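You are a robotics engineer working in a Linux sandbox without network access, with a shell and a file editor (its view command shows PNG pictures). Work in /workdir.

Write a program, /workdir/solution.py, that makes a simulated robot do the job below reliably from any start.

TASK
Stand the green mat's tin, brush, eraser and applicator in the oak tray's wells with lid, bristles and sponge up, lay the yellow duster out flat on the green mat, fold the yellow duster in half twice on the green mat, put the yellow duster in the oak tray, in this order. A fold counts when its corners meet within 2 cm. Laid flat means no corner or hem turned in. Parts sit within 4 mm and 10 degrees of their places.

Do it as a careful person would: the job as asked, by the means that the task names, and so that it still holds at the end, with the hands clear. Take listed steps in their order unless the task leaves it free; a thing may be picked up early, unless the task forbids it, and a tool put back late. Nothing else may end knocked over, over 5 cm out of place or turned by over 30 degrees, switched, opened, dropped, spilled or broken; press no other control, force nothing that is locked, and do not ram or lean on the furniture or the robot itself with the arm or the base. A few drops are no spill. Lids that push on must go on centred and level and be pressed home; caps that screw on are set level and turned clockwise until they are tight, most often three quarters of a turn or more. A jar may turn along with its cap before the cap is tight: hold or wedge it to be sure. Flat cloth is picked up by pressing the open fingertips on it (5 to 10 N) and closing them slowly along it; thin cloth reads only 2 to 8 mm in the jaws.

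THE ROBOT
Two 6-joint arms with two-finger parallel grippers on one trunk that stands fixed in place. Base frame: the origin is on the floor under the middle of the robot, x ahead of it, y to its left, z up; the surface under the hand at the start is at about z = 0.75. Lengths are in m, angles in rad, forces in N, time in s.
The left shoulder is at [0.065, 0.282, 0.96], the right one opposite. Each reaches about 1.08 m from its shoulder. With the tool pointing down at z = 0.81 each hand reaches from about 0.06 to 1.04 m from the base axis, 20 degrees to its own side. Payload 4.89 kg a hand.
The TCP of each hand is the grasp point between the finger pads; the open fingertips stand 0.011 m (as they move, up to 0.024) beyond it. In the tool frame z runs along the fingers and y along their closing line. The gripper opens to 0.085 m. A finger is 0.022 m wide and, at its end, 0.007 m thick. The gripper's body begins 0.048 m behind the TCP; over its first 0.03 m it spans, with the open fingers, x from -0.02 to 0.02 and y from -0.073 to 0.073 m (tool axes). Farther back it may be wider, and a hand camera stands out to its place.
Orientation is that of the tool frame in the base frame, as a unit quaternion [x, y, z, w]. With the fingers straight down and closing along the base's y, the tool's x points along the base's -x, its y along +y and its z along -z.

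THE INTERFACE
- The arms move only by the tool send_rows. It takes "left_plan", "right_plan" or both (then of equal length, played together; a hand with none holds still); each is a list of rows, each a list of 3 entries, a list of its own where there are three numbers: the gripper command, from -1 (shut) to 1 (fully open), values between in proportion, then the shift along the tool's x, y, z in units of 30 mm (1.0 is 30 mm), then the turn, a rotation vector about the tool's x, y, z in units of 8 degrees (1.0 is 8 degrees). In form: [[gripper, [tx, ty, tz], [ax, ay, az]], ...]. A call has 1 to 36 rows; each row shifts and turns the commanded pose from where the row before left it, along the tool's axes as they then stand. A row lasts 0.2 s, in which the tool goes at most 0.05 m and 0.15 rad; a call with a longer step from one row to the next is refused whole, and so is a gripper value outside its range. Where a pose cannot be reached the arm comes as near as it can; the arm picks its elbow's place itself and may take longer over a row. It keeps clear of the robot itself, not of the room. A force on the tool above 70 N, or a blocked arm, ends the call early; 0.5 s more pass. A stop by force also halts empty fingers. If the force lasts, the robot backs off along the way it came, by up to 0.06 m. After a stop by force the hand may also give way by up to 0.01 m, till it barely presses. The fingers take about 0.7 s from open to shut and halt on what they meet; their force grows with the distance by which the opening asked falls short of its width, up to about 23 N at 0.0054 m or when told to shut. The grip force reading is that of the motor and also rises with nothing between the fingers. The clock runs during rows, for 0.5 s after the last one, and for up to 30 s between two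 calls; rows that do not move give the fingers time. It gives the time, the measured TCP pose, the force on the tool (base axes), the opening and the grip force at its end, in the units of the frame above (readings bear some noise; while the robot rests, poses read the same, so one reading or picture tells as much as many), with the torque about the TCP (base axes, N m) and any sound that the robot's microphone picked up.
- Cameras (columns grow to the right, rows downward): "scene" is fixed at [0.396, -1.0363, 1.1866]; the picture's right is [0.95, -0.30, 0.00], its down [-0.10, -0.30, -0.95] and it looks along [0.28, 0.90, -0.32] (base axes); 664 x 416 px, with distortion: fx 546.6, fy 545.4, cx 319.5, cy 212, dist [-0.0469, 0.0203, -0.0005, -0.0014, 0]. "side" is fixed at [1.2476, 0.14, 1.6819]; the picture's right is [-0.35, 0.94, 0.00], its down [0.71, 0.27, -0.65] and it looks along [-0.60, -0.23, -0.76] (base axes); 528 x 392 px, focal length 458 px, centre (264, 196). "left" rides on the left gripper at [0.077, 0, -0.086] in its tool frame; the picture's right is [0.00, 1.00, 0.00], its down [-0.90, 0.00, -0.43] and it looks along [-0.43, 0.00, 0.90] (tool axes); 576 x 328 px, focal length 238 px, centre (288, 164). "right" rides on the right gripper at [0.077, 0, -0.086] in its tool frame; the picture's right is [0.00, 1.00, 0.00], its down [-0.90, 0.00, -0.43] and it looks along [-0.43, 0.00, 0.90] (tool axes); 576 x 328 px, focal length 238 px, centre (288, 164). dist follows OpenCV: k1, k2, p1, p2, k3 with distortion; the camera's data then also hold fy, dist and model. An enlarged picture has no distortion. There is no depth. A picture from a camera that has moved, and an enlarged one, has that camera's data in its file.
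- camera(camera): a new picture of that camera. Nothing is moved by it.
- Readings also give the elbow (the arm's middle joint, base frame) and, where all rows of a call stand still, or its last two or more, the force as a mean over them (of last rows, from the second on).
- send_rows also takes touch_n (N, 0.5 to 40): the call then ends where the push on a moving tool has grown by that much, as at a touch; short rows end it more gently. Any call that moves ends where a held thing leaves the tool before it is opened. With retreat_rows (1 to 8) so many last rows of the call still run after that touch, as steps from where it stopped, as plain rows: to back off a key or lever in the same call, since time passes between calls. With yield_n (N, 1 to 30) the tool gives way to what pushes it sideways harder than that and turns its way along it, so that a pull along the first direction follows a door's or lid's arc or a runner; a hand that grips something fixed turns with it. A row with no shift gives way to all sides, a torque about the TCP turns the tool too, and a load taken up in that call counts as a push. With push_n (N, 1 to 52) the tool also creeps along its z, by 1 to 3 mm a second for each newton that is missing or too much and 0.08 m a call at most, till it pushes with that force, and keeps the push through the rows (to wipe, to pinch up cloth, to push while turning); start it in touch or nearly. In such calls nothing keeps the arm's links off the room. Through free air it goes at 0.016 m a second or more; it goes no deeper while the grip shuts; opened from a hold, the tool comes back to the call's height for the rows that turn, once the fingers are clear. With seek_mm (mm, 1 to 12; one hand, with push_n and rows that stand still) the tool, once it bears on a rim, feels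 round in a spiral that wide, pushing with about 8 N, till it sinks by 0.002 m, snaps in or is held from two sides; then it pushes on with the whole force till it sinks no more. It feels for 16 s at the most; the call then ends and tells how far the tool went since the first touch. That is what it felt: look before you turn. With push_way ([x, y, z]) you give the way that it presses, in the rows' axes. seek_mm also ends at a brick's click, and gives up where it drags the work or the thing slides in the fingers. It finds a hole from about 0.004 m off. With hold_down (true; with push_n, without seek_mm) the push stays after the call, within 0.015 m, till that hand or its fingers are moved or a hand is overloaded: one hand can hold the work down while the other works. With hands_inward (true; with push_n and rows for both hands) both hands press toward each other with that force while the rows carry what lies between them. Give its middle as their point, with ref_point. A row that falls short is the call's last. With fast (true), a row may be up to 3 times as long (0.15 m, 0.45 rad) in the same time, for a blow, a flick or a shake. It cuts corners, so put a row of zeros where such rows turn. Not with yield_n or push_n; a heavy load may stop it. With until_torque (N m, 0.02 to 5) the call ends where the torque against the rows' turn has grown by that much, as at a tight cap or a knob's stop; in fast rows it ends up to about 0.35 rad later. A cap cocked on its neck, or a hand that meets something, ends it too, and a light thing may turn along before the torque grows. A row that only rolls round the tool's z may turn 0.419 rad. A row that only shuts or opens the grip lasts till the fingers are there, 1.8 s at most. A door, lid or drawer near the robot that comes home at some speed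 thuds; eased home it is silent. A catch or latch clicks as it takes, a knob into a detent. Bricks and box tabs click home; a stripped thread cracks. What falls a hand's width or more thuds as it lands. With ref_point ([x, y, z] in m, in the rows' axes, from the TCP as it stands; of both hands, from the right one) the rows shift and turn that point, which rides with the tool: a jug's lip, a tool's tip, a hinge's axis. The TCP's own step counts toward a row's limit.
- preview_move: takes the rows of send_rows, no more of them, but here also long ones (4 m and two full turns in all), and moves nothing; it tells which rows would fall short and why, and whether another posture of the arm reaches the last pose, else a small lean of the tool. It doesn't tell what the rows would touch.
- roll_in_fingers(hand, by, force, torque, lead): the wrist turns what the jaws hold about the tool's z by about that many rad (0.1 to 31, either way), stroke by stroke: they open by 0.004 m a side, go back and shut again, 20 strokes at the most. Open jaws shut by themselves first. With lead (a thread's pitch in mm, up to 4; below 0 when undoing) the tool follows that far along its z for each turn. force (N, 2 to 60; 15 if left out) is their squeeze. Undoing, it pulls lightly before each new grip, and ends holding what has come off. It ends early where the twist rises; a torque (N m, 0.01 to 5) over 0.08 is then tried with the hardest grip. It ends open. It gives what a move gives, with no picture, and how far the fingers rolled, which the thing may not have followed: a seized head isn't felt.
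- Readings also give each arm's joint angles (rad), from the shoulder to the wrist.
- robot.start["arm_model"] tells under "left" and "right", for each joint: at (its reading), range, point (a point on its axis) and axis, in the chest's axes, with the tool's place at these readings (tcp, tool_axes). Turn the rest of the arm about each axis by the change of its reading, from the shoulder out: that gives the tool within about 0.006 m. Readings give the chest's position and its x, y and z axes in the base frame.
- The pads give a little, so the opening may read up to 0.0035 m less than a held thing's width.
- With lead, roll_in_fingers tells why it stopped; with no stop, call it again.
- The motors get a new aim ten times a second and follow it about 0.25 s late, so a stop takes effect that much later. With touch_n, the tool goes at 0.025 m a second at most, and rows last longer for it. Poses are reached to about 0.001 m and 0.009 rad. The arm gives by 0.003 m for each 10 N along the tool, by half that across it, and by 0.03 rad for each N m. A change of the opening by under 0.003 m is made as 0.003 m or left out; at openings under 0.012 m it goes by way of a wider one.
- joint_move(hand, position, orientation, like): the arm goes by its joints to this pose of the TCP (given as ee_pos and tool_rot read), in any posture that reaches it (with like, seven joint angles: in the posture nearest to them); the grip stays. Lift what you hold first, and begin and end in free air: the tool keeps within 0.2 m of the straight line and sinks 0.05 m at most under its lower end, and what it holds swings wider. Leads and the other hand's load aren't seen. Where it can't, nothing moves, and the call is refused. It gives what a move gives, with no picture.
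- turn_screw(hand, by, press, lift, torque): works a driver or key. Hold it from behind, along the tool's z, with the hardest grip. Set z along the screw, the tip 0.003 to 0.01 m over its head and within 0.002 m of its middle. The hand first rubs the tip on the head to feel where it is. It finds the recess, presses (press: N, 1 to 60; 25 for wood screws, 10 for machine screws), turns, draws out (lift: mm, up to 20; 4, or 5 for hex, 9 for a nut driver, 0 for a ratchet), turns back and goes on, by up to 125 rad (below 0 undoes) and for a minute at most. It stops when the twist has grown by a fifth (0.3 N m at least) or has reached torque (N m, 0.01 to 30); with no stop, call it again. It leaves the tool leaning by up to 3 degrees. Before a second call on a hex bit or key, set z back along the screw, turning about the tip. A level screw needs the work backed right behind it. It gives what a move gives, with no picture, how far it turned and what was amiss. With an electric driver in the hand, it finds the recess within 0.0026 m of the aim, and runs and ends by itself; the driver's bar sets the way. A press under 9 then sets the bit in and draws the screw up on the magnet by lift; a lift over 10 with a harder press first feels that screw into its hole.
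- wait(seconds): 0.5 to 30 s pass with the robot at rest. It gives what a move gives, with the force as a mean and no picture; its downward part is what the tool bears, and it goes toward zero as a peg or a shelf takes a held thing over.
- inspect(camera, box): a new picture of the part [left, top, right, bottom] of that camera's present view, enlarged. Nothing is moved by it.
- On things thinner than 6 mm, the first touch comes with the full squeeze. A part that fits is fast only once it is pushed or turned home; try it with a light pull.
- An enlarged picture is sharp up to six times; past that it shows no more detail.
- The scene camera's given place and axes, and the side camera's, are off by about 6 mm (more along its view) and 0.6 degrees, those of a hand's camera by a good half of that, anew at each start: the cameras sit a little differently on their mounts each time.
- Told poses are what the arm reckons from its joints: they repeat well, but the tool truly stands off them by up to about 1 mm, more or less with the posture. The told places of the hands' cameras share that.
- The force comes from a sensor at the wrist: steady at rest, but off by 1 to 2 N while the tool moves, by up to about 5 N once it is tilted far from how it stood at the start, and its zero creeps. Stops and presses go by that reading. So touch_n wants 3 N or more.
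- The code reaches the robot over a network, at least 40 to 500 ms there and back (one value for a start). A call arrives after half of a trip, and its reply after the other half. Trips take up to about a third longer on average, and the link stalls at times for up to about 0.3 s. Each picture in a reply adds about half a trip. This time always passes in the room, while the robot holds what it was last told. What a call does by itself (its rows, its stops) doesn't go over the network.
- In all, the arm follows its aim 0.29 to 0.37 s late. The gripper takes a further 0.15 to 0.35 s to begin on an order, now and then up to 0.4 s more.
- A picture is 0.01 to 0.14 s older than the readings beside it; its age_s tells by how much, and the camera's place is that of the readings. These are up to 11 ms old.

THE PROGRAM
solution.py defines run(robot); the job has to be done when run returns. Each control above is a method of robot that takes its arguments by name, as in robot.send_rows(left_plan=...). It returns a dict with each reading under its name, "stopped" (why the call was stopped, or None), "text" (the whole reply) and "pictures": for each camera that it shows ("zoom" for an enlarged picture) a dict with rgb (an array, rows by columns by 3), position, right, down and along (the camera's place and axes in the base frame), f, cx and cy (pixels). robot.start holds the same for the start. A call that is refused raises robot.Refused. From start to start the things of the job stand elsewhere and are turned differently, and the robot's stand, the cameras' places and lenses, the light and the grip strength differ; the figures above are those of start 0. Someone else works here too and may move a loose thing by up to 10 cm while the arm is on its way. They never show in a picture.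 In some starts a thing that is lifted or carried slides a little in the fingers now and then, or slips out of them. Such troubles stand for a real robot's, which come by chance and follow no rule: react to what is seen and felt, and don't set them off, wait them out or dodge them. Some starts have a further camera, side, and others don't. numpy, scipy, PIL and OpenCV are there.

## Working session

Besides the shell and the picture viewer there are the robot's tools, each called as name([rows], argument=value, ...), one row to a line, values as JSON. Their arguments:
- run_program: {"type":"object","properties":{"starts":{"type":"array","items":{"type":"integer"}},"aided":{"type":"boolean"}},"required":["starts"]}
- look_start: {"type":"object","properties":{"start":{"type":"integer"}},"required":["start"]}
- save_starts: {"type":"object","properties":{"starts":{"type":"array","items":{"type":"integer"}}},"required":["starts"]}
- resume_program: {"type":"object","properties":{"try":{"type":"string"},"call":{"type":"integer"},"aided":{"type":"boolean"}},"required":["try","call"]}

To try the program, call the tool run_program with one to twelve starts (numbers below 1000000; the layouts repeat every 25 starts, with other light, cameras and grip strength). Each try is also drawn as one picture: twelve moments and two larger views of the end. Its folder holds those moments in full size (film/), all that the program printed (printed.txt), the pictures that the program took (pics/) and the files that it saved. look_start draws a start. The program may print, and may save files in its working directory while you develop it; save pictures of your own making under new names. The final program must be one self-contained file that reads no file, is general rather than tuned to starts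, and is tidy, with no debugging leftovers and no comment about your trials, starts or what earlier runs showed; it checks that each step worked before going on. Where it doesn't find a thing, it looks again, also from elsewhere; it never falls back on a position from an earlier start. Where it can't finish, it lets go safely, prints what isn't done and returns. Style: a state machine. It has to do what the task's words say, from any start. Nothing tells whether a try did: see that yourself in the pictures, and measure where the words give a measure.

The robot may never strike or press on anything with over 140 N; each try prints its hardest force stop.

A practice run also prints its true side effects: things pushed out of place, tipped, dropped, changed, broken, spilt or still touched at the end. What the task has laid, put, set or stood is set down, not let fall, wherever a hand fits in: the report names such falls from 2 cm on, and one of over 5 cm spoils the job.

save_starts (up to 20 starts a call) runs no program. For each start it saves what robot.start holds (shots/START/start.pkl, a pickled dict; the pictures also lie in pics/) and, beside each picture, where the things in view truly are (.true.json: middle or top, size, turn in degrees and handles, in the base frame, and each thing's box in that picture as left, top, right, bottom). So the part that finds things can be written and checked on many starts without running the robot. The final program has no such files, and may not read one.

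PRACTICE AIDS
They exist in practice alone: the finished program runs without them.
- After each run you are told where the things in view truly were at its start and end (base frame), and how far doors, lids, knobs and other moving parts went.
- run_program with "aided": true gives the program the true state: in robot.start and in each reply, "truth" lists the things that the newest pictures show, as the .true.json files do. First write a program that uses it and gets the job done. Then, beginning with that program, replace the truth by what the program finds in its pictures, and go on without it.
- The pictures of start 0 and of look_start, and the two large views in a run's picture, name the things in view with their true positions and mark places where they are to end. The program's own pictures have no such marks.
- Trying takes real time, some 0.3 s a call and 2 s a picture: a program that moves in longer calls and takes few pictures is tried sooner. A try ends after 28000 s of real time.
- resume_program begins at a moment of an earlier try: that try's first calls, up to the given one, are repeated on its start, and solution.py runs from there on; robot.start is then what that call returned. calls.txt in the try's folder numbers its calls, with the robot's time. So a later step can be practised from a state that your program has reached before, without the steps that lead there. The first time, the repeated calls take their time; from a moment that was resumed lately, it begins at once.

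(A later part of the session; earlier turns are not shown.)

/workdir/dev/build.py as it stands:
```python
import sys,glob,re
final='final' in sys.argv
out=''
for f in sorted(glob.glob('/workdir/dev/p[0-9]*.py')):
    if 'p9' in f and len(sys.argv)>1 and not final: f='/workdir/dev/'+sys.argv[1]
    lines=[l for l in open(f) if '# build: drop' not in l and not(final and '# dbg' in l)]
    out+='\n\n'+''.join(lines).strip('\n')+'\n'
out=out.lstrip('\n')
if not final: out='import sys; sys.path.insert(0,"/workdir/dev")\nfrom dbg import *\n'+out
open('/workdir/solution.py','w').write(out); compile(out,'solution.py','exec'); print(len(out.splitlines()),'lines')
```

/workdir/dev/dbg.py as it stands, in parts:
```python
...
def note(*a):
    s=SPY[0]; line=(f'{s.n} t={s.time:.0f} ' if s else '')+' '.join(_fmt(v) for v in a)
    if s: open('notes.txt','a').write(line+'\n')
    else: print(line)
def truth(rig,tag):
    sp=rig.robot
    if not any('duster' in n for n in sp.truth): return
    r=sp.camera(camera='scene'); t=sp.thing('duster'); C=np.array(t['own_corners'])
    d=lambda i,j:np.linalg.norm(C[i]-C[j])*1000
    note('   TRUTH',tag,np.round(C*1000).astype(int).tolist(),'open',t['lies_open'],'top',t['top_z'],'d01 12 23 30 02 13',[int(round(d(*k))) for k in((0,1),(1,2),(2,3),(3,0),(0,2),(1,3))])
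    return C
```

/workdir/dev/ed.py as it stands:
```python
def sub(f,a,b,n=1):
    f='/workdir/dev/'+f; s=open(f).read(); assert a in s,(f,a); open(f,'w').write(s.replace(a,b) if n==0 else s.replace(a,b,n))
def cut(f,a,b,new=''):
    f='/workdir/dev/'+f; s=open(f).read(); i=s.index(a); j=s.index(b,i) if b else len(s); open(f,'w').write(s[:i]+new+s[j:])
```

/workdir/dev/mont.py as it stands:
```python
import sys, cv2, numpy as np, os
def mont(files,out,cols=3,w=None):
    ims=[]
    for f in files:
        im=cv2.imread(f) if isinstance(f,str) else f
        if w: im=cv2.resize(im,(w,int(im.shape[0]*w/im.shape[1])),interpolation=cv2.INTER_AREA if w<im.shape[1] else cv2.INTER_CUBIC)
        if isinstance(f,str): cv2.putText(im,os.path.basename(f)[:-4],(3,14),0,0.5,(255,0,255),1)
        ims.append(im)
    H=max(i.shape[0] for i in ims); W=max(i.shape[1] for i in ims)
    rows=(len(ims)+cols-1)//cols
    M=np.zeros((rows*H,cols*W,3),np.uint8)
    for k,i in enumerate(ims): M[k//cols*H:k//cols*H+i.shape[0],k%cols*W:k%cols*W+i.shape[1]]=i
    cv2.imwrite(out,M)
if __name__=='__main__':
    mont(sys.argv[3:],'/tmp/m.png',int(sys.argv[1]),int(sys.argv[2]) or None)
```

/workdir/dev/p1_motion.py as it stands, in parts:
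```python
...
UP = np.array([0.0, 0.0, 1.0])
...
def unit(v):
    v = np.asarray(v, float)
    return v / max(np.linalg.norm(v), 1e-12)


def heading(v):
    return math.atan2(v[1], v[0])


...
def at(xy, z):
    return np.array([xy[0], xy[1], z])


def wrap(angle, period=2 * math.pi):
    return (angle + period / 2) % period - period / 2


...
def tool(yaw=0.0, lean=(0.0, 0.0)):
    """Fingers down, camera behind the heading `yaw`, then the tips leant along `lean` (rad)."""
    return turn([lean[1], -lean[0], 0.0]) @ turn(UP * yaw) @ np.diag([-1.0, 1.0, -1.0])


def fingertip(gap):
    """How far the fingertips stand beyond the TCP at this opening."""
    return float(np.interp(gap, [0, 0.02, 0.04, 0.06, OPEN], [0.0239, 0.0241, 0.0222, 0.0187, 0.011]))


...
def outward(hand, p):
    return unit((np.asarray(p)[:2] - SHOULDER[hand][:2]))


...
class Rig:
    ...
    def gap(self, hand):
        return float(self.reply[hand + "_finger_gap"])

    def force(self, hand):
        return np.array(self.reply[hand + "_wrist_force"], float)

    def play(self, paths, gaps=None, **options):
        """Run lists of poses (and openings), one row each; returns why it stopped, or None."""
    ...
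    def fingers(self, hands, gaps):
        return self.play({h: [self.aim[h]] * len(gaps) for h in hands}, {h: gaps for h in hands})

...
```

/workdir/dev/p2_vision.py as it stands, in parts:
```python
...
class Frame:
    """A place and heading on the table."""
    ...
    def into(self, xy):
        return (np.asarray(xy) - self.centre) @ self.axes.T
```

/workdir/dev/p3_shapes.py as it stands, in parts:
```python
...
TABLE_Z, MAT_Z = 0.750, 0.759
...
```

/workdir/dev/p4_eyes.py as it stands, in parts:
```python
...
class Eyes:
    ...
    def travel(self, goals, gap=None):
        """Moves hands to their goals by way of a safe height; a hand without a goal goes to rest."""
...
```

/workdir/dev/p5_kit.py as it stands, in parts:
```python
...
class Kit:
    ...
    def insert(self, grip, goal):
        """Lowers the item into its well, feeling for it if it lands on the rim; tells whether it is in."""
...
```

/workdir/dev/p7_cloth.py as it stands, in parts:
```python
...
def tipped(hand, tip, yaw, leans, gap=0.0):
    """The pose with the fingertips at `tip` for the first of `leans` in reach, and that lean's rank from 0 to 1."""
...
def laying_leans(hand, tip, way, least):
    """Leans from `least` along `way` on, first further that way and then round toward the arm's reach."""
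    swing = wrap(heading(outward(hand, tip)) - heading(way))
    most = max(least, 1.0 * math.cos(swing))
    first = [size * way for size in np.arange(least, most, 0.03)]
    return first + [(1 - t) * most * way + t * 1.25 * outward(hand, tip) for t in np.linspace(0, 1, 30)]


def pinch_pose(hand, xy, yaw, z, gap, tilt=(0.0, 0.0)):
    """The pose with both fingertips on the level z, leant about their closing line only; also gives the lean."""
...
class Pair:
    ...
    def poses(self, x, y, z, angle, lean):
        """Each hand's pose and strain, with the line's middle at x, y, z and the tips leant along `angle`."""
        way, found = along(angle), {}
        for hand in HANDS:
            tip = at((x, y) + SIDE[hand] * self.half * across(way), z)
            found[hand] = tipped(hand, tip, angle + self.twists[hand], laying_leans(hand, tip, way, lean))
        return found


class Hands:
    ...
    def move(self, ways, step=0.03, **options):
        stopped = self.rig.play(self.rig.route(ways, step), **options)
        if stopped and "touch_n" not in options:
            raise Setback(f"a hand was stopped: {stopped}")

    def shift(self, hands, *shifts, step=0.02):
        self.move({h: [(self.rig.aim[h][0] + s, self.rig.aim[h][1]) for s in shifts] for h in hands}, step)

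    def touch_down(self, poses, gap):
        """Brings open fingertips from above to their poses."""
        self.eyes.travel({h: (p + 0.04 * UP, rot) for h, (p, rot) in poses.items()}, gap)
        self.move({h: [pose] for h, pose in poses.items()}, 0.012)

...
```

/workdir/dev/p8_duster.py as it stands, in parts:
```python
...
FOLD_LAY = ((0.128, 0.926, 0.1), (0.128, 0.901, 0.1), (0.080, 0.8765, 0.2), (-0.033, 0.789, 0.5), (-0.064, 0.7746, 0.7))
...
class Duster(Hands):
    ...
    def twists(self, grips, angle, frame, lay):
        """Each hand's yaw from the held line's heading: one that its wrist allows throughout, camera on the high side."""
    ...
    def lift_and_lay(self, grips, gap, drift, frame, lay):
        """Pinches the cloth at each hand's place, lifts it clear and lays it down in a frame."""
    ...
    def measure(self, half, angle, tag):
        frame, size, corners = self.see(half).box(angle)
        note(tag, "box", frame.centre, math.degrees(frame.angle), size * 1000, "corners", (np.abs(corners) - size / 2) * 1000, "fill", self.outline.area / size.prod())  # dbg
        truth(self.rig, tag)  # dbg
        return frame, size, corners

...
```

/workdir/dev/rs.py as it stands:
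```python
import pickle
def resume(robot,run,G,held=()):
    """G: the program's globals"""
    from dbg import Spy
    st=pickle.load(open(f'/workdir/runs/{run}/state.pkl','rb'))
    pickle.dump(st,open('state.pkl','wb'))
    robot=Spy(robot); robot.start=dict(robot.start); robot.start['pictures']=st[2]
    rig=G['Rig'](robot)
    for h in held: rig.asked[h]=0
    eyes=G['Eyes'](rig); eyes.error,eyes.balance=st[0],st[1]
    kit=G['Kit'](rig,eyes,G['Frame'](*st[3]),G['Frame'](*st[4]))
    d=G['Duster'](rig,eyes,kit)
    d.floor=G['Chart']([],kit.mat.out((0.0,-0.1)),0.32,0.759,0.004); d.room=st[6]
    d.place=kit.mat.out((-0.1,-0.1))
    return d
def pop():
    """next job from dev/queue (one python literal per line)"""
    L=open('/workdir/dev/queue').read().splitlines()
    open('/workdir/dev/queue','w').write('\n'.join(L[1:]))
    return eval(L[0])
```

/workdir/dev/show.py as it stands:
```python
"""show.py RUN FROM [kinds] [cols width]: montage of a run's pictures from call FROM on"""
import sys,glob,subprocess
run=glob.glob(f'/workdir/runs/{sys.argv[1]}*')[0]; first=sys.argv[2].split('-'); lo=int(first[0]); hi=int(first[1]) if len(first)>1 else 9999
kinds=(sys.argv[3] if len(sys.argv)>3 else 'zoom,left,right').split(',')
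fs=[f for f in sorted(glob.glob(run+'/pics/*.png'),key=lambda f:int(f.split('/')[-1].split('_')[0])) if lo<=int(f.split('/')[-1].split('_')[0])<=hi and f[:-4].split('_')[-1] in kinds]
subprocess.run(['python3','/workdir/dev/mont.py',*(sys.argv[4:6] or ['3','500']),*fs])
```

View /tmp/m.png

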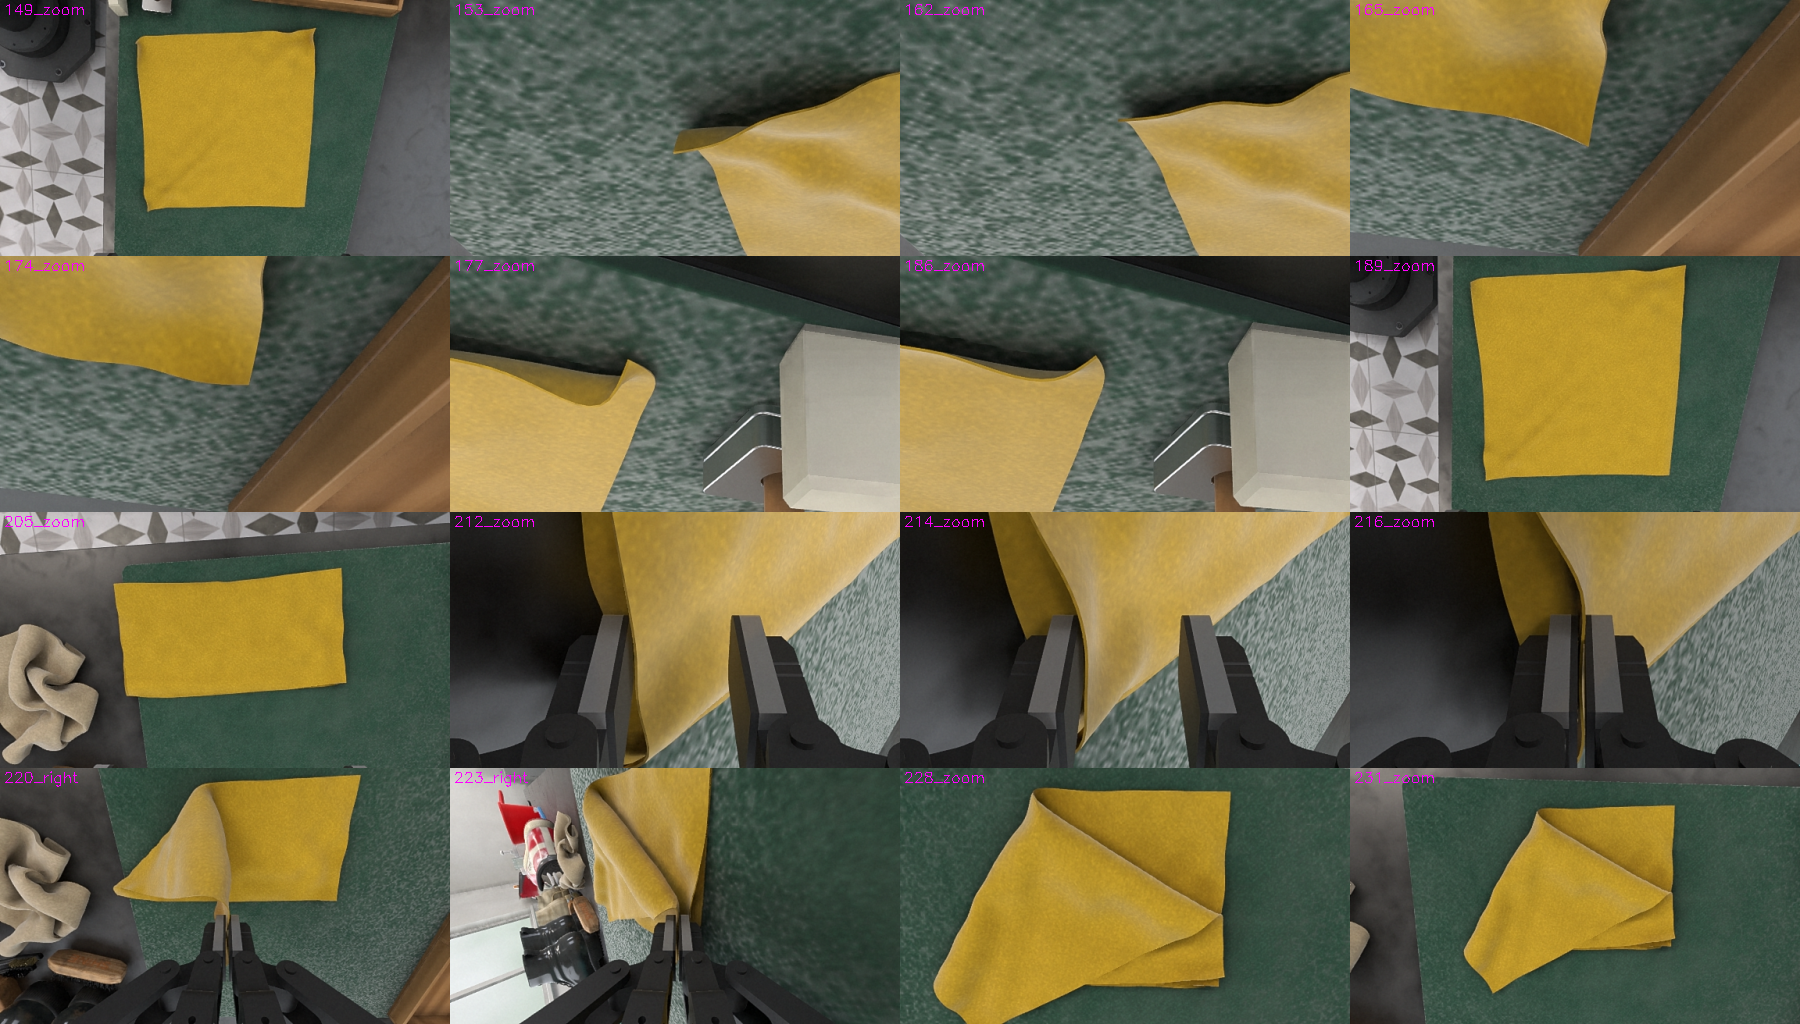

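```bash
cd /workdir
grep -n "inspect\|camera" runs/045_start20/calls.txt | sed -n '/^1[5-9][0-9]/p' | cut -c1-100 | tail -14
cat > dev/e4.py <<'E'
from rs import resume,pop
def scoop(d,frame,size,e,al,side):
    rig=d.rig; h='right'; way=frame.axes[1]; g=0.025; end=-size[1]/2
    Z=lambda: rig.robot.inspect(camera=h,box=[188,130,388,270])
    rot=tool(frame.angle,way*al); u=at(way*math.cos(al),math.sin(al))
    def pose(x,y,z,gap=g): return at(frame.out((x,y)),z)+u*gap/2-rot[:,2]*fingertip(gap),rot
    z0=TABLE_Z+0.007*math.sin(al)
    d.touch_down({h:pose(0,end-0.012,z0+0.003)},g)
    d.move({h:[pose(0,end-0.008,z0),pose(0,e-0.002,z0),pose(0,e-0.002,z0)]},0.004)
    d.move({h:[pose(0,e-0.002,MAT_Z+0.006),pose(0,e+0.002,MAT_Z+0.006)]},0.004); Z()
    d.move({h:[pose(side,e+0.002,MAT_Z+0.006),pose(side,e+0.004,MAT_Z+0.01)]},0.006); Z()
    p=rig.aim[h][0]; gaps=[0.016,0.008,0,0,0]
    rig.play({h:[(p-u*(g-k)/2,rot) for k in gaps]},{h:gaps}); note('gap',rig.gap(h)); truth(rig,'clamped')
    return frame.into((rig.aim[h][0]+rot[:,2]*fingertip(0))[:2])[1]
def arc(d,frame,size,start,al,side,high,swing):
    rig=d.rig; h='right'; way=frame.axes[1]
    end=size[1]/2-0.018
    radius,path=(end-start)/2,[]
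    for a in np.linspace(0, math.pi, 17)[1:]:
        tip = at(frame.out((side-swing*math.sin(a), start + radius * (1 - math.cos(a)))), MAT_Z + 0.012 + high * radius * math.sin(a))
        path.append(tipped(h, tip, frame.angle, [way * al*(1 - 2 * a / math.pi)])[0])
    d.move({h:path[:8]}); truth(rig,'apex'); rig.robot.camera(camera=h)
    d.move({h:path[8:13]}); truth(rig,'late'); rig.robot.camera(camera=h)
    d.move({h:path[13:]})
    d.place = frame.out((0.0, size[1] / 4))
    rig.fingers([h],[0.012]); d.shift([h],at(0.025*way,0.006),at(0.035*way,0.07))
def run(robot):
    name,side,high,swing=pop()
    d=resume(robot,name,globals()); rig=d.rig; h='right'; mat=d.kit.mat
    d.place=np.array([0.6776,-0.455])
    frame,size,corners=d.measure(0.17,0,'strip')
    start=scoop(d,frame,size,frame.into((frame.centre[0],-0.59))[1],0.9,side)
    arc(d,frame,size,start,0.9,side,high,swing)
    frame,size,corners=d.measure(0.1,0,'stack')
E
python3 dev/build.py e4.py
cat > dev/queue <<'E'
('038_start20',0.045,0.8,0.04)
('038_start20',0.025,0.9,0.0)
('038_start20',0.0,0.97,0.0)
E
```

```text
165:165 332.2 s camera
171:171 347.0 s inspect
172:172 347.3 s camera
178:178 356.9 s inspect
180:180 358.9 s inspect
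182:182 361.0 s inspect
183:183 361.3 s camera
185:185 364.6 s camera
186:186 364.8 s camera
188:188 368.1 s camera
189:189 368.4 s camera
194:194 375.7 s inspect
197:197 378.9 s inspect
198:198 379.2 s camera
1355 lines
```

resume_program(try="045_start20", call=172, aided=true)

```text
start 20: the program ran to its end; ended at 385 s after 30 calls; force stops 0; side effects: none; picture: runs/046_start20/film.png
truly, at the start (base frame, m): red dubbin tin middle [0.654, 0.109, 0.773], turned -142.0 degrees; goat-hair buffing brush middle [0.611, -0.043, 0.779], turned -93.0 degrees; sponge-tipped applicator middle [0.642, -0.142, 0.794], turned -90.0 degrees; suede eraser middle [0.589, -0.167, 0.781], turned -71.0 degrees; yellow duster middle [0.697, 0.272, 0.767], its own corners [[0.594, 0.292, 0.767], [0.609, 0.218, 0.76], [0.791, 0.275, 0.751], [0.755, 0.376, 0.759]], 28% lying open; green mat top [0.8, -0.36, 0.759], turned 180.0 degrees; oak tray top [0.908, -0.025, 0.765], turned 180.0 degrees; green mat middle [0.8, -0.24, 0.754], turned -90.0 degrees; steel applicator holder middle [0.642, -0.142, 0.766], turned -90.0 degrees; canvas white lid middle [0.9, 0.26, 0.764], turned -105.0 degrees; canvas white tin middle [0.9, 0.26, 0.758], turned -105.0 degrees; oak valet tray middle [0.862, -0.025, 0.774], turned -90.0 degrees; black polish dauber middle [0.912, 0.38, 0.764], turned 10.0 degrees; black polish lid middle [0.91, 0.16, 0.764], turned -80.0 degrees; black polish tin middle [0.91, 0.16, 0.758], turned -80.0 degrees; white-bristled dauber middle [0.913, 0.44, 0.764], turned 5.0 degrees
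truly, at the end (base frame, m): red dubbin tin middle [0.654, 0.109, 0.773], turned -142.0 degrees; goat-hair buffing brush middle [0.611, -0.043, 0.779], turned -93.0 degrees; sponge-tipped applicator middle [0.642, -0.142, 0.794], turned -90.0 degrees; suede eraser middle [0.584, -0.152, 0.781], turned -81.0 degrees; yellow duster middle [0.694, -0.408, 0.765], its own corners [[0.744, -0.301, 0.771], [0.736, -0.308, 0.779], [0.798, -0.527, 0.769], [0.746, -0.314, 0.766]], 36% lying open; green mat top [0.8, -0.36, 0.759], turned 180.0 degrees; oak tray top [0.908, -0.025, 0.765], turned 180.0 degrees; green mat middle [0.8, -0.24, 0.754], turned -90.0 degrees; steel applicator holder middle [0.642, -0.142, 0.766], turned -90.0 degrees; black-bristled shoe brush middle [0.881, -0.681, 0.768], turned -108.0 degrees; beige rag middle [0.743, -0.719, 0.767], its own corners [[0.754, -0.725, 0.753], [0.825, -0.766, 0.753], [0.673, -0.823, 0.756], [0.67, -0.671, 0.754]], 40% lying open
```

resume_program(try="045_start20", call=172, aided=true)

```text
start 20: the program ran to its end; ended at 382 s after 30 calls; force stops 0; side effects: none; picture: runs/047_start20/film.png
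truly, at the start (base frame, m): red dubbin tin middle [0.654, 0.109, 0.773], turned -142.0 degrees; goat-hair buffing brush middle [0.611, -0.043, 0.779], turned -93.0 degrees; sponge-tipped applicator middle [0.642, -0.142, 0.794], turned -90.0 degrees; suede eraser middle [0.589, -0.167, 0.781], turned -71.0 degrees; yellow duster middle [0.697, 0.272, 0.767], its own corners [[0.594, 0.292, 0.767], [0.609, 0.218, 0.76], [0.791, 0.275, 0.751], [0.755, 0.376, 0.759]], 28% lying open; green mat top [0.8, -0.36, 0.759], turned 180.0 degrees; oak tray top [0.908, -0.025, 0.765], turned 180.0 degrees; green mat middle [0.8, -0.24, 0.754], turned -90.0 degrees; steel applicator holder middle [0.642, -0.142, 0.766], turned -90.0 degrees; canvas white lid middle [0.9, 0.26, 0.764], turned -105.0 degrees; canvas white tin middle [0.9, 0.26, 0.758], turned -105.0 degrees; oak valet tray middle [0.862, -0.025, 0.774], turned -90.0 degrees; black polish dauber middle [0.912, 0.38, 0.764], turned 10.0 degrees; black polish lid middle [0.91, 0.16, 0.764], turned -80.0 degrees; black polish tin middle [0.91, 0.16, 0.758], turned -80.0 degrees; white-bristled dauber middle [0.913, 0.44, 0.764], turned 5.0 degrees
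truly, at the end (base frame, m): red dubbin tin middle [0.654, 0.109, 0.773], turned -142.0 degrees; goat-hair buffing brush middle [0.611, -0.043, 0.779], turned -93.0 degrees; sponge-tipped applicator middle [0.642, -0.142, 0.794], turned -90.0 degrees; suede eraser middle [0.584, -0.152, 0.781], turned -81.0 degrees; yellow duster middle [0.693, -0.402, 0.764], its own corners [[0.745, -0.304, 0.768], [0.739, -0.306, 0.774], [0.808, -0.493, 0.762], [0.746, -0.314, 0.765]], 36% lying open; green mat top [0.8, -0.36, 0.759], turned 180.0 degrees; oak tray top [0.908, -0.025, 0.765], turned 180.0 degrees; green mat middle [0.8, -0.24, 0.754], turned -90.0 degrees; steel applicator holder middle [0.642, -0.142, 0.766], turned -90.0 degrees; black-bristled shoe brush middle [0.881, -0.681, 0.768], turned -108.0 degrees; beige rag middle [0.742, -0.719, 0.767], its own corners [[0.753, -0.725, 0.753], [0.825, -0.766, 0.753], [0.674, -0.823, 0.757], [0.668, -0.676, 0.754]], 39% lying open
```

resume_program(try="045_start20", call=172, aided=true)

```text
start 20: the program ran to its end; ended at 383 s after 30 calls; force stops 0; side effects: none; picture: runs/048_start20/film.png
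truly, at the start (base frame, m): red dubbin tin middle [0.654, 0.109, 0.773], turned -142.0 degrees; goat-hair buffing brush middle [0.611, -0.043, 0.779], turned -93.0 degrees; sponge-tipped applicator middle [0.642, -0.142, 0.794], turned -90.0 degrees; suede eraser middle [0.589, -0.167, 0.781], turned -71.0 degrees; yellow duster middle [0.697, 0.272, 0.767], its own corners [[0.594, 0.292, 0.767], [0.609, 0.218, 0.76], [0.791, 0.275, 0.751], [0.755, 0.376, 0.759]], 28% lying open; green mat top [0.8, -0.36, 0.759], turned 180.0 degrees; oak tray top [0.908, -0.025, 0.765], turned 180.0 degrees; green mat middle [0.8, -0.24, 0.754], turned -90.0 degrees; steel applicator holder middle [0.642, -0.142, 0.766], turned -90.0 degrees; canvas white lid middle [0.9, 0.26, 0.764], turned -105.0 degrees; canvas white tin middle [0.9, 0.26, 0.758], turned -105.0 degrees; oak valet tray middle [0.862, -0.025, 0.774], turned -90.0 degrees; black polish dauber middle [0.912, 0.38, 0.764], turned 10.0 degrees; black polish lid middle [0.91, 0.16, 0.764], turned -80.0 degrees; black polish tin middle [0.91, 0.16, 0.758], turned -80.0 degrees; white-bristled dauber middle [0.913, 0.44, 0.764], turned 5.0 degrees
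truly, at the end (base frame, m): red dubbin tin middle [0.654, 0.109, 0.773], turned -142.0 degrees; goat-hair buffing brush middle [0.611, -0.043, 0.779], turned -93.0 degrees; sponge-tipped applicator middle [0.642, -0.142, 0.794], turned -90.0 degrees; suede eraser middle [0.584, -0.152, 0.781], turned -81.0 degrees; yellow duster middle [0.689, -0.397, 0.765], its own corners [[0.745, -0.306, 0.769], [0.73, -0.305, 0.776], [0.795, -0.461, 0.76], [0.747, -0.314, 0.765]], 32% lying open; green mat top [0.8, -0.36, 0.759], turned 180.0 degrees; oak tray top [0.908, -0.025, 0.765], turned 180.0 degrees; green mat middle [0.8, -0.24, 0.754], turned -90.0 degrees; steel applicator holder middle [0.642, -0.142, 0.766], turned -90.0 degrees; black-bristled shoe brush middle [0.881, -0.681, 0.768], turned -108.0 degrees; beige rag middle [0.742, -0.719, 0.767], its own corners [[0.753, -0.725, 0.753], [0.825, -0.766, 0.753], [0.674, -0.823, 0.757], [0.669, -0.676, 0.754]], 39% lying open
```

```bash
cd /workdir; for r in 046 047 048; do tail -n +3 runs/${r}_start20/notes.txt | cut -c1-200; done; python3 dev/mont.py 5 360 $(for r in 046 047 048; do ls runs/${r}_start20/pics/2[1-9]*_{zoom,right}.png | sort | head -5; done)
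```

```text
13 t=365 gap 0.0015
14 t=365    TRUTH clamped [[745 -306 772] [754 -596 766] [751 -603 751] [747 -314 766]] open 0.5 top 0.776 d01 12 23 30 02 13 [290 17 289 10 298 282]
16 t=368    TRUTH apex [[745 -307 772] [693 -468 885] [749 -603 751] [747 -314 766]] open 0.45 top 0.886 d01 12 23 30 02 13 [203 198 289 9 297 202]
19 t=370    TRUTH late [[745 -307 772] [727 -354 841] [793 -532 775] [747 -314 766]] open 0.37 top 0.841 d01 12 23 30 02 13 [85 201 223 9 230 87]
29 t=384 stack box [0.6851 -0.4147] 6.086 [140.7 214.4] corners [[9.367 -78.57] [30.31 20.14] [-0.5923 3.298] [1.748 3.132]] fill 1.017
30 t=384    TRUTH stack [[744 -301 771] [736 -308 779] [798 -527 769] [746 -314 766]] open 0.36 top 0.79 d01 12 23 30 02 13 [13 228 219 14 232 17]
13 t=364 gap 0.0015
14 t=364    TRUTH clamped [[745 -306 772] [748 -599 760] [745 -605 751] [747 -314 766]] open 0.5 top 0.777 d01 12 23 30 02 13 [293 11 291 10 300 285]
16 t=367    TRUTH apex [[745 -306 772] [744 -465 900] [746 -608 759] [747 -314 766]] open 0.41 top 0.9 d01 12 23 30 02 13 [204 201 294 10 302 202]
19 t=369    TRUTH late [[745 -306 772] [746 -340 842] [808 -493 762] [747 -314 766]] open 0.36 top 0.845 d01 12 23 30 02 13 [78 183 189 10 198 80]
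29 t=382 stack box [0.6872 -0.4054] 1.524 [157.0 184.8] corners [[2.123 -47.55] [37.03 0.03056] [-19.69 9.383] [4.543 2.641]] fill 1.048
30 t=382    TRUTH stack [[745 -304 768] [739 -306 774] [808 -493 762] [746 -314 765]] open 0.36 top 0.787 d01 12 23 30 02 13 [9 200 189 10 199 14]
13 t=364 gap 0.0015
14 t=364    TRUTH clamped [[745 -306 772] [741 -601 759] [741 -606 752] [747 -314 766]] open 0.5 top 0.777 d01 12 23 30 02 13 [295 9 292 10 301 287]
16 t=366    TRUTH apex [[746 -307 772] [738 -461 907] [790 -518 772] [747 -314 766]] open 0.38 top 0.908 d01 12 23 30 02 13 [205 155 209 9 216 204]
19 t=370    TRUTH late [[745 -307 772] [731 -325 831] [794 -460 760] [747 -314 766]] open 0.33 top 0.85 d01 12 23 30 02 13 [63 165 153 9 161 68]
29 t=382 stack box [0.6838 -0.3964] 1.74 [154.4 166.7] corners [[0.8033 -27.45] [7.518 22.32] [-14.19 7.414] [2.851 2.346]] fill 1.059
30 t=382    TRUTH stack [[745 -306 769] [730 -305 776] [795 -461 760] [747 -314 765]] open 0.32 top 0.796 d01 12 23 30 02 13 [17 170 155 9 163 22]
```

View /tmp/m.png

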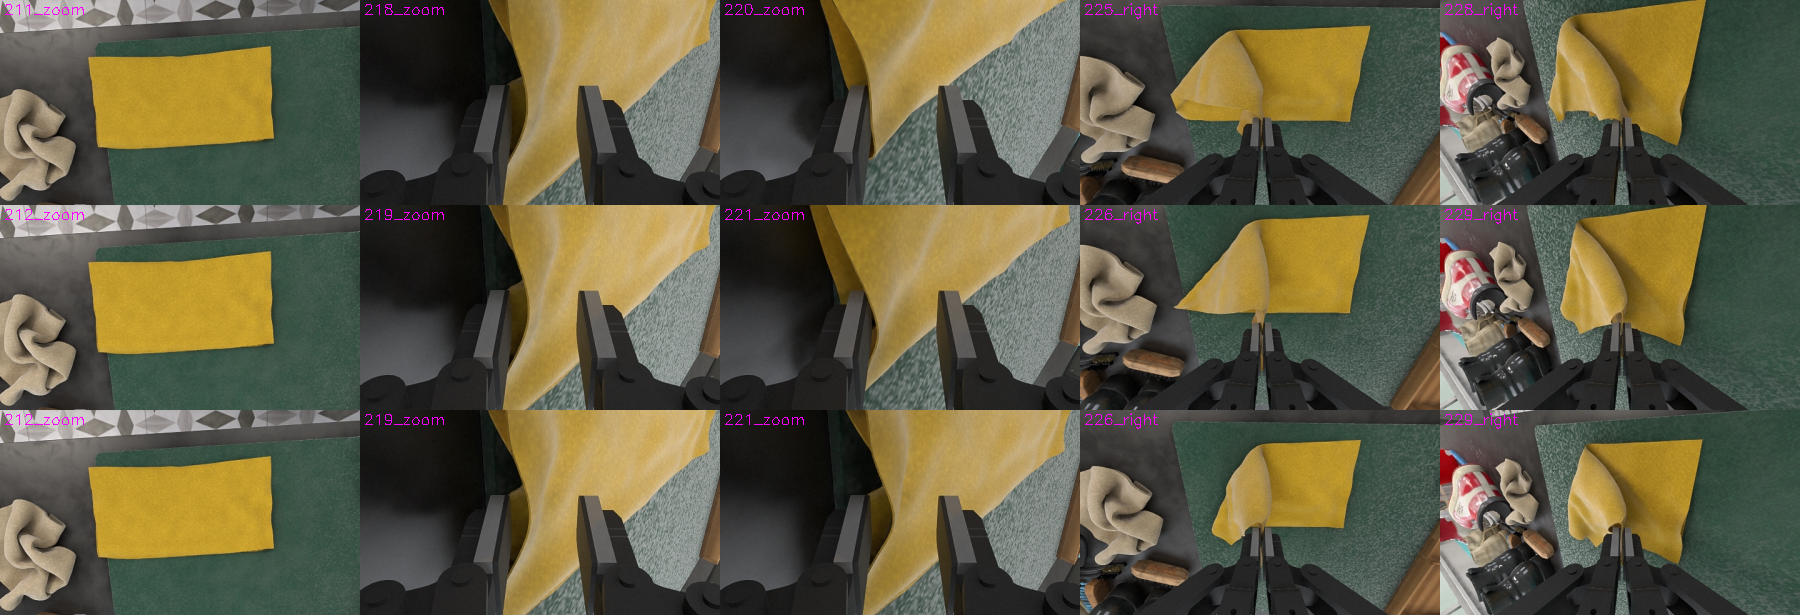

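```bash
cd /workdir
python3 - <<'E'
s=open('/workdir/dev/e4.py').read()
a=s.index('def scoop'); b=s.index('def arc')
s=s[:a]+'''def scoop(d,frame,size,e,al,side):
    rig=d.rig; h='right'; way=frame.axes[1]; g=0.03; end=-size[1]/2
    Z=lambda: rig.robot.inspect(camera=h,box=[188,130,388,270])
    def pose(x,y,z,al,gap=g):
        rot=tool(frame.angle,way*al); u=at(way*math.cos(al),math.sin(al))
        return at(frame.out((x,y)),z)+u*gap/2-rot[:,2]*fingertip(gap),rot
    a0=0.6; z0=TABLE_Z+0.007*math.sin(a0)-0.0003; x0=0.02-size[0]/2
    d.touch_down({h:pose(x0,end-0.012,z0+0.003,a0)},g)
    d.move({h:[pose(x0,end-0.008,z0,a0),pose(x0,end-0.008,z0,a0),pose(x0,e-0.003,z0,a0),pose(x0,e-0.003,z0,a0)]},0.004); note('F',rig.force(h)); Z()
    d.move({h:[pose(x0,e-0.002,MAT_Z+0.007,al),pose(x0,e+0.008,MAT_Z+0.012,al)]},0.004); Z()
    d.move({h:[pose(side,e+0.008,MAT_Z+0.012,al)]},0.008); Z()
    gaps=[0.02,0.01,0,0,0]
    rig.play({h:[pose(side,e+0.008,MAT_Z+0.012,al,k) for k in gaps]},{h:gaps}); note('gap',rig.gap(h)); truth(rig,'clamped')
    return e+0.008
'''+s[b:]
s=s.replace("end=size[1]/2-0.018","end=-start")
open('/workdir/dev/e4.py','w').write(s)
E
python3 dev/build.py e4.py
cat > dev/queue <<'E'
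('038_start20',0.04,0.85,0.03)
E
```

```text
1356 lines
```

resume_program(try="045_start20", call=172, aided=true)

```text
start 20: the program ran to its end; ended at 381 s after 28 calls; force stops 0; side effects: none; picture: runs/049_start20/film.png
truly, at the start (base frame, m): red dubbin tin middle [0.654, 0.109, 0.773], turned -142.0 degrees; goat-hair buffing brush middle [0.611, -0.043, 0.779], turned -93.0 degrees; sponge-tipped applicator middle [0.642, -0.142, 0.794], turned -90.0 degrees; suede eraser middle [0.589, -0.167, 0.781], turned -71.0 degrees; yellow duster middle [0.697, 0.272, 0.767], its own corners [[0.594, 0.292, 0.767], [0.609, 0.218, 0.76], [0.791, 0.275, 0.751], [0.755, 0.376, 0.759]], 28% lying open; green mat top [0.8, -0.36, 0.759], turned 180.0 degrees; oak tray top [0.908, -0.025, 0.765], turned 180.0 degrees; green mat middle [0.8, -0.24, 0.754], turned -90.0 degrees; steel applicator holder middle [0.642, -0.142, 0.766], turned -90.0 degrees; canvas white lid middle [0.9, 0.26, 0.764], turned -105.0 degrees; canvas white tin middle [0.9, 0.26, 0.758], turned -105.0 degrees; oak valet tray middle [0.862, -0.025, 0.774], turned -90.0 degrees; black polish dauber middle [0.912, 0.38, 0.764], turned 10.0 degrees; black polish lid middle [0.91, 0.16, 0.764], turned -80.0 degrees; black polish tin middle [0.91, 0.16, 0.758], turned -80.0 degrees; white-bristled dauber middle [0.913, 0.44, 0.764], turned 5.0 degrees
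truly, at the end (base frame, m): red dubbin tin middle [0.654, 0.109, 0.773], turned -142.0 degrees; goat-hair buffing brush middle [0.611, -0.043, 0.779], turned -93.0 degrees; sponge-tipped applicator middle [0.642, -0.142, 0.794], turned -90.0 degrees; suede eraser middle [0.584, -0.152, 0.781], turned -81.0 degrees; yellow duster middle [0.693, -0.383, 0.766], its own corners [[0.737, -0.301, 0.765], [0.688, -0.329, 0.762], [0.764, -0.328, 0.761], [0.742, -0.312, 0.765]], 27% lying open; green mat top [0.8, -0.36, 0.759], turned 180.0 degrees; oak tray top [0.908, -0.025, 0.765], turned 180.0 degrees; green mat middle [0.8, -0.24, 0.754], turned -90.0 degrees; steel applicator holder middle [0.642, -0.142, 0.766], turned -90.0 degrees; black-bristled shoe brush middle [0.881, -0.681, 0.768], turned -108.0 degrees; beige rag middle [0.742, -0.719, 0.767], its own corners [[0.753, -0.725, 0.753], [0.825, -0.766, 0.753], [0.674, -0.822, 0.757], [0.668, -0.677, 0.753]], 39% lying open; oak valet tray middle [0.862, -0.025, 0.774], turned -90.0 degrees
```

```bash
cd /workdir; tail -n +3 runs/049_start20/notes.txt | cut -c1-200; python3 dev/show.py 049 213
```

```text
8 t=358 F [-0.3 -0.8 0.1]
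14 t=366 gap 0.002
15 t=366    TRUTH clamped [[737 -304 773] [788 -577 774] [787 -578 763] [742 -313 766]] open 0.45 top 0.784 d01 12 23 30 02 13 [278 11 269 12 279 268]
17 t=369    TRUTH apex [[736 -304 773] [760 -462 851] [775 -470 853] [742 -313 766]] open 0.3 top 0.902 d01 12 23 30 02 13 [178 17 183 13 188 172]
20 t=372    TRUTH late [[736 -304 773] [704 -319 778] [762 -330 772] [742 -313 766]] open 0.27 top 0.862 d01 12 23 30 02 13 [36 59 27 13 37 40]
27 t=381 stack box [0.6868 -0.3829] 2.553 [152.0 147.4] corners [[-0.1981 -8.476] [0.4319 6.557] [-22.29 6.972] [11.04 -12.35]] fill 1.044
28 t=381    TRUTH stack [[737 -301 765] [688 -329 762] [764 -328 761] [742 -312 765]] open 0.27 top 0.789 d01 12 23 30 02 13 [57 76 27 12 38 57]
```

View /tmp/m.png

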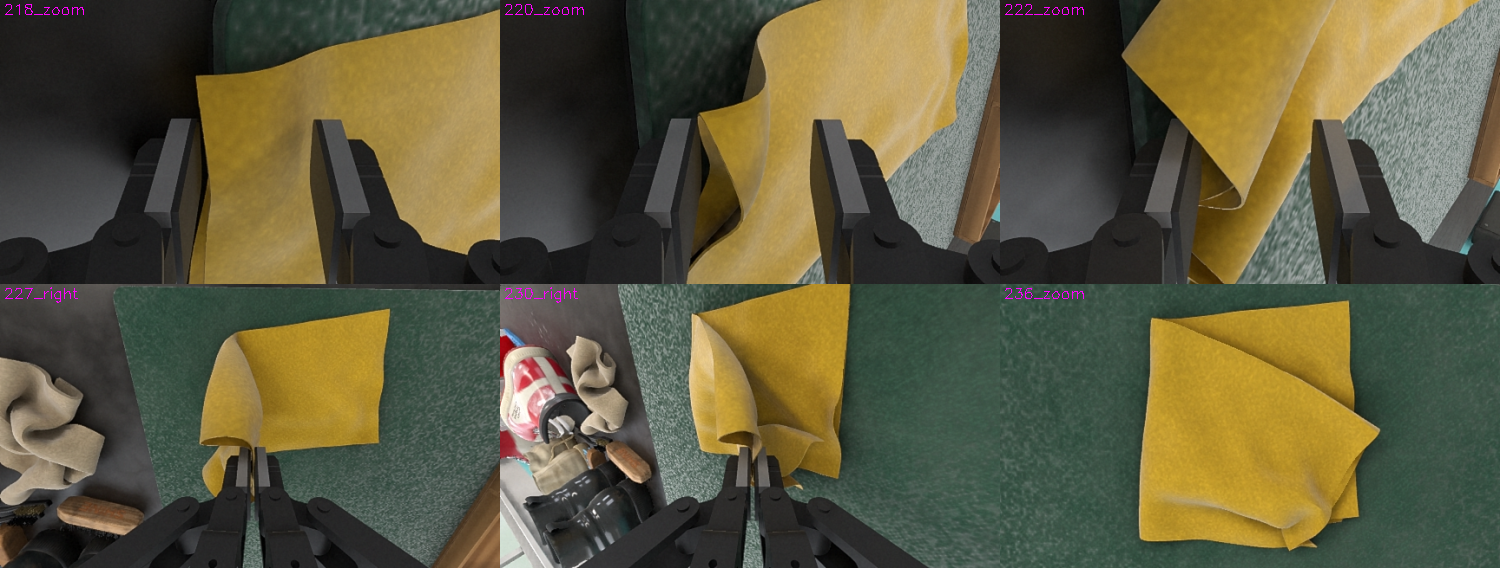

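```bash
cd /workdir
python3 - <<'E'
import sys; sys.path.insert(0,'/workdir/dev')
import os; os.chdir('/workdir/dev')
from ed import *
sub('p7_cloth.py','''            found[hand] = tipped(hand, tip, angle + self.twists[hand], laying_leans(hand, tip, way, lean))''','''            leans = laying_leans(hand, tip, way if lean >= 0 else -way, abs(lean))
            found[hand] = tipped(hand, tip, angle + self.twists[hand], leans)''')
E
cat > dev/e5.py <<'E'
from rs import resume,pop
def pat(d,h,c,b,slant,depth):
    yaw=heading(b)
    if abs(wrap(yaw-heading(outward(h,c))))>math.pi/2: yaw+=math.pi
    end=c+b*depth
    top=pinch_pose(h,end+b*0.025*slant,yaw,MAT_Z+0.027,0.0)[0]; low=pinch_pose(h,end,yaw,MAT_Z+0.002,0.0)[0]
    d.eyes.travel({h:top},0.0); d.move({h:[low]},0.006); d.rig.play({h:[d.rig.aim[h]]*4},push_n=4); d.shift([h],0.04*UP)
def run(robot):
    d=resume(robot,'038_start20',globals()); rig=d.rig; h='right'; mat=d.kit.mat
    frame,size=Frame((0.7667,-0.3216),math.radians(6.85)),np.array([0.2925,0.2894])
    for s in ((-1,-1),(1,1),(-1,1)):
        c=frame.out(s*size/2); pat(d,h,c,unit(frame.centre-c),0.7,0.018)
    grips = {"right": frame.out((0, 0.012-size[1]/2)), "left": frame.out((0, size[1]/2-0.012))}
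    strip=Frame(mat.out((-0.04,-0.05)),mat.angle+math.pi/2)
    lay=[(-s,z,-l) for s,z,l in FOLD_LAY]
    d.slide_out=lambda hands,way,f=d.slide_out: f(hands,-way)
    d.lift_and_lay(grips, 0.04, np.zeros(2), strip, lay)
    frame,size,corners=d.measure(0.18,0,'strip')
E
python3 dev/build.py e5.py
```

```text
1340 lines
```

resume_program(try="038_start20", call=114, aided=true)

```text
start 20: the program ran to its end; ended at 314 s after 32 calls; force stops 0; side effects: none; picture: runs/050_start20/film.png
truly, at the start (base frame, m): red dubbin tin middle [0.654, 0.109, 0.773], turned -142.0 degrees; goat-hair buffing brush middle [0.611, -0.043, 0.779], turned -93.0 degrees; sponge-tipped applicator middle [0.642, -0.142, 0.794], turned -90.0 degrees; suede eraser middle [0.589, -0.167, 0.781], turned -71.0 degrees; yellow duster middle [0.697, 0.272, 0.767], its own corners [[0.594, 0.292, 0.767], [0.609, 0.218, 0.76], [0.791, 0.275, 0.751], [0.755, 0.376, 0.759]], 28% lying open; green mat top [0.8, -0.36, 0.759], turned 180.0 degrees; oak tray top [0.908, -0.025, 0.765], turned 180.0 degrees; green mat middle [0.8, -0.24, 0.754], turned -90.0 degrees; steel applicator holder middle [0.642, -0.142, 0.766], turned -90.0 degrees; canvas white lid middle [0.9, 0.26, 0.764], turned -105.0 degrees; canvas white tin middle [0.9, 0.26, 0.758], turned -105.0 degrees; oak valet tray middle [0.862, -0.025, 0.774], turned -90.0 degrees; black polish dauber middle [0.912, 0.38, 0.764], turned 10.0 degrees; black polish lid middle [0.91, 0.16, 0.764], turned -80.0 degrees; black polish tin middle [0.91, 0.16, 0.758], turned -80.0 degrees; white-bristled dauber middle [0.913, 0.44, 0.764], turned 5.0 degrees
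truly, at the end (base frame, m): red dubbin tin middle [0.654, 0.109, 0.773], turned -142.0 degrees; goat-hair buffing brush middle [0.611, -0.043, 0.779], turned -93.0 degrees; sponge-tipped applicator middle [0.667, -0.171, 0.77], turned 76.0 degrees; suede eraser middle [0.584, -0.152, 0.781], turned -81.0 degrees; yellow duster middle [0.752, -0.285, 0.761], its own corners [[0.599, -0.347, 0.761], [0.894, -0.354, 0.768], [0.902, -0.354, 0.769], [0.61, -0.346, 0.768]], 52% lying open; green mat top [0.8, -0.36, 0.759], turned 180.0 degrees; oak tray top [0.908, -0.025, 0.765], turned 180.0 degrees
```

```bash
cd /workdir; cat runs/050_start20/notes.txt | cut -c1-200; tail -3 runs/050_start20/calls.txt; tail -3 runs/050_start20/printed.txt; python3 dev/show.py 050 160 zoom,scene 3 560
```

```text
19 t=286 pinched [[left 0.002 7.9 0.12] [right 0.002 6.1 0]]
22 t=294    TRUTH hang [[604 -400 791] [895 -425 795] [903 -429 792] [612 -426 796]] open 0.13 top 0.935 d01 12 23 30 02 13 [292 9 291 28 300 283]
31 t=314 strip box [0.7512 -0.2832] -1.483 [299.1 149.2] corners [[1.922 -9.052] [1.924 -8.574] [-6.984 -0.06902] [-4.693 1.5]] fill 0.9955
32 t=314    TRUTH strip [[599 -347 761] [894 -354 768] [902 -354 769] [610 -346 768]] open 0.52 top 0.774 d01 12 23 30 02 13 [295 8 292 13 303 284]
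144 313.6 s send_rows
145 313.7 s inspect
146 314.1 s camera
```

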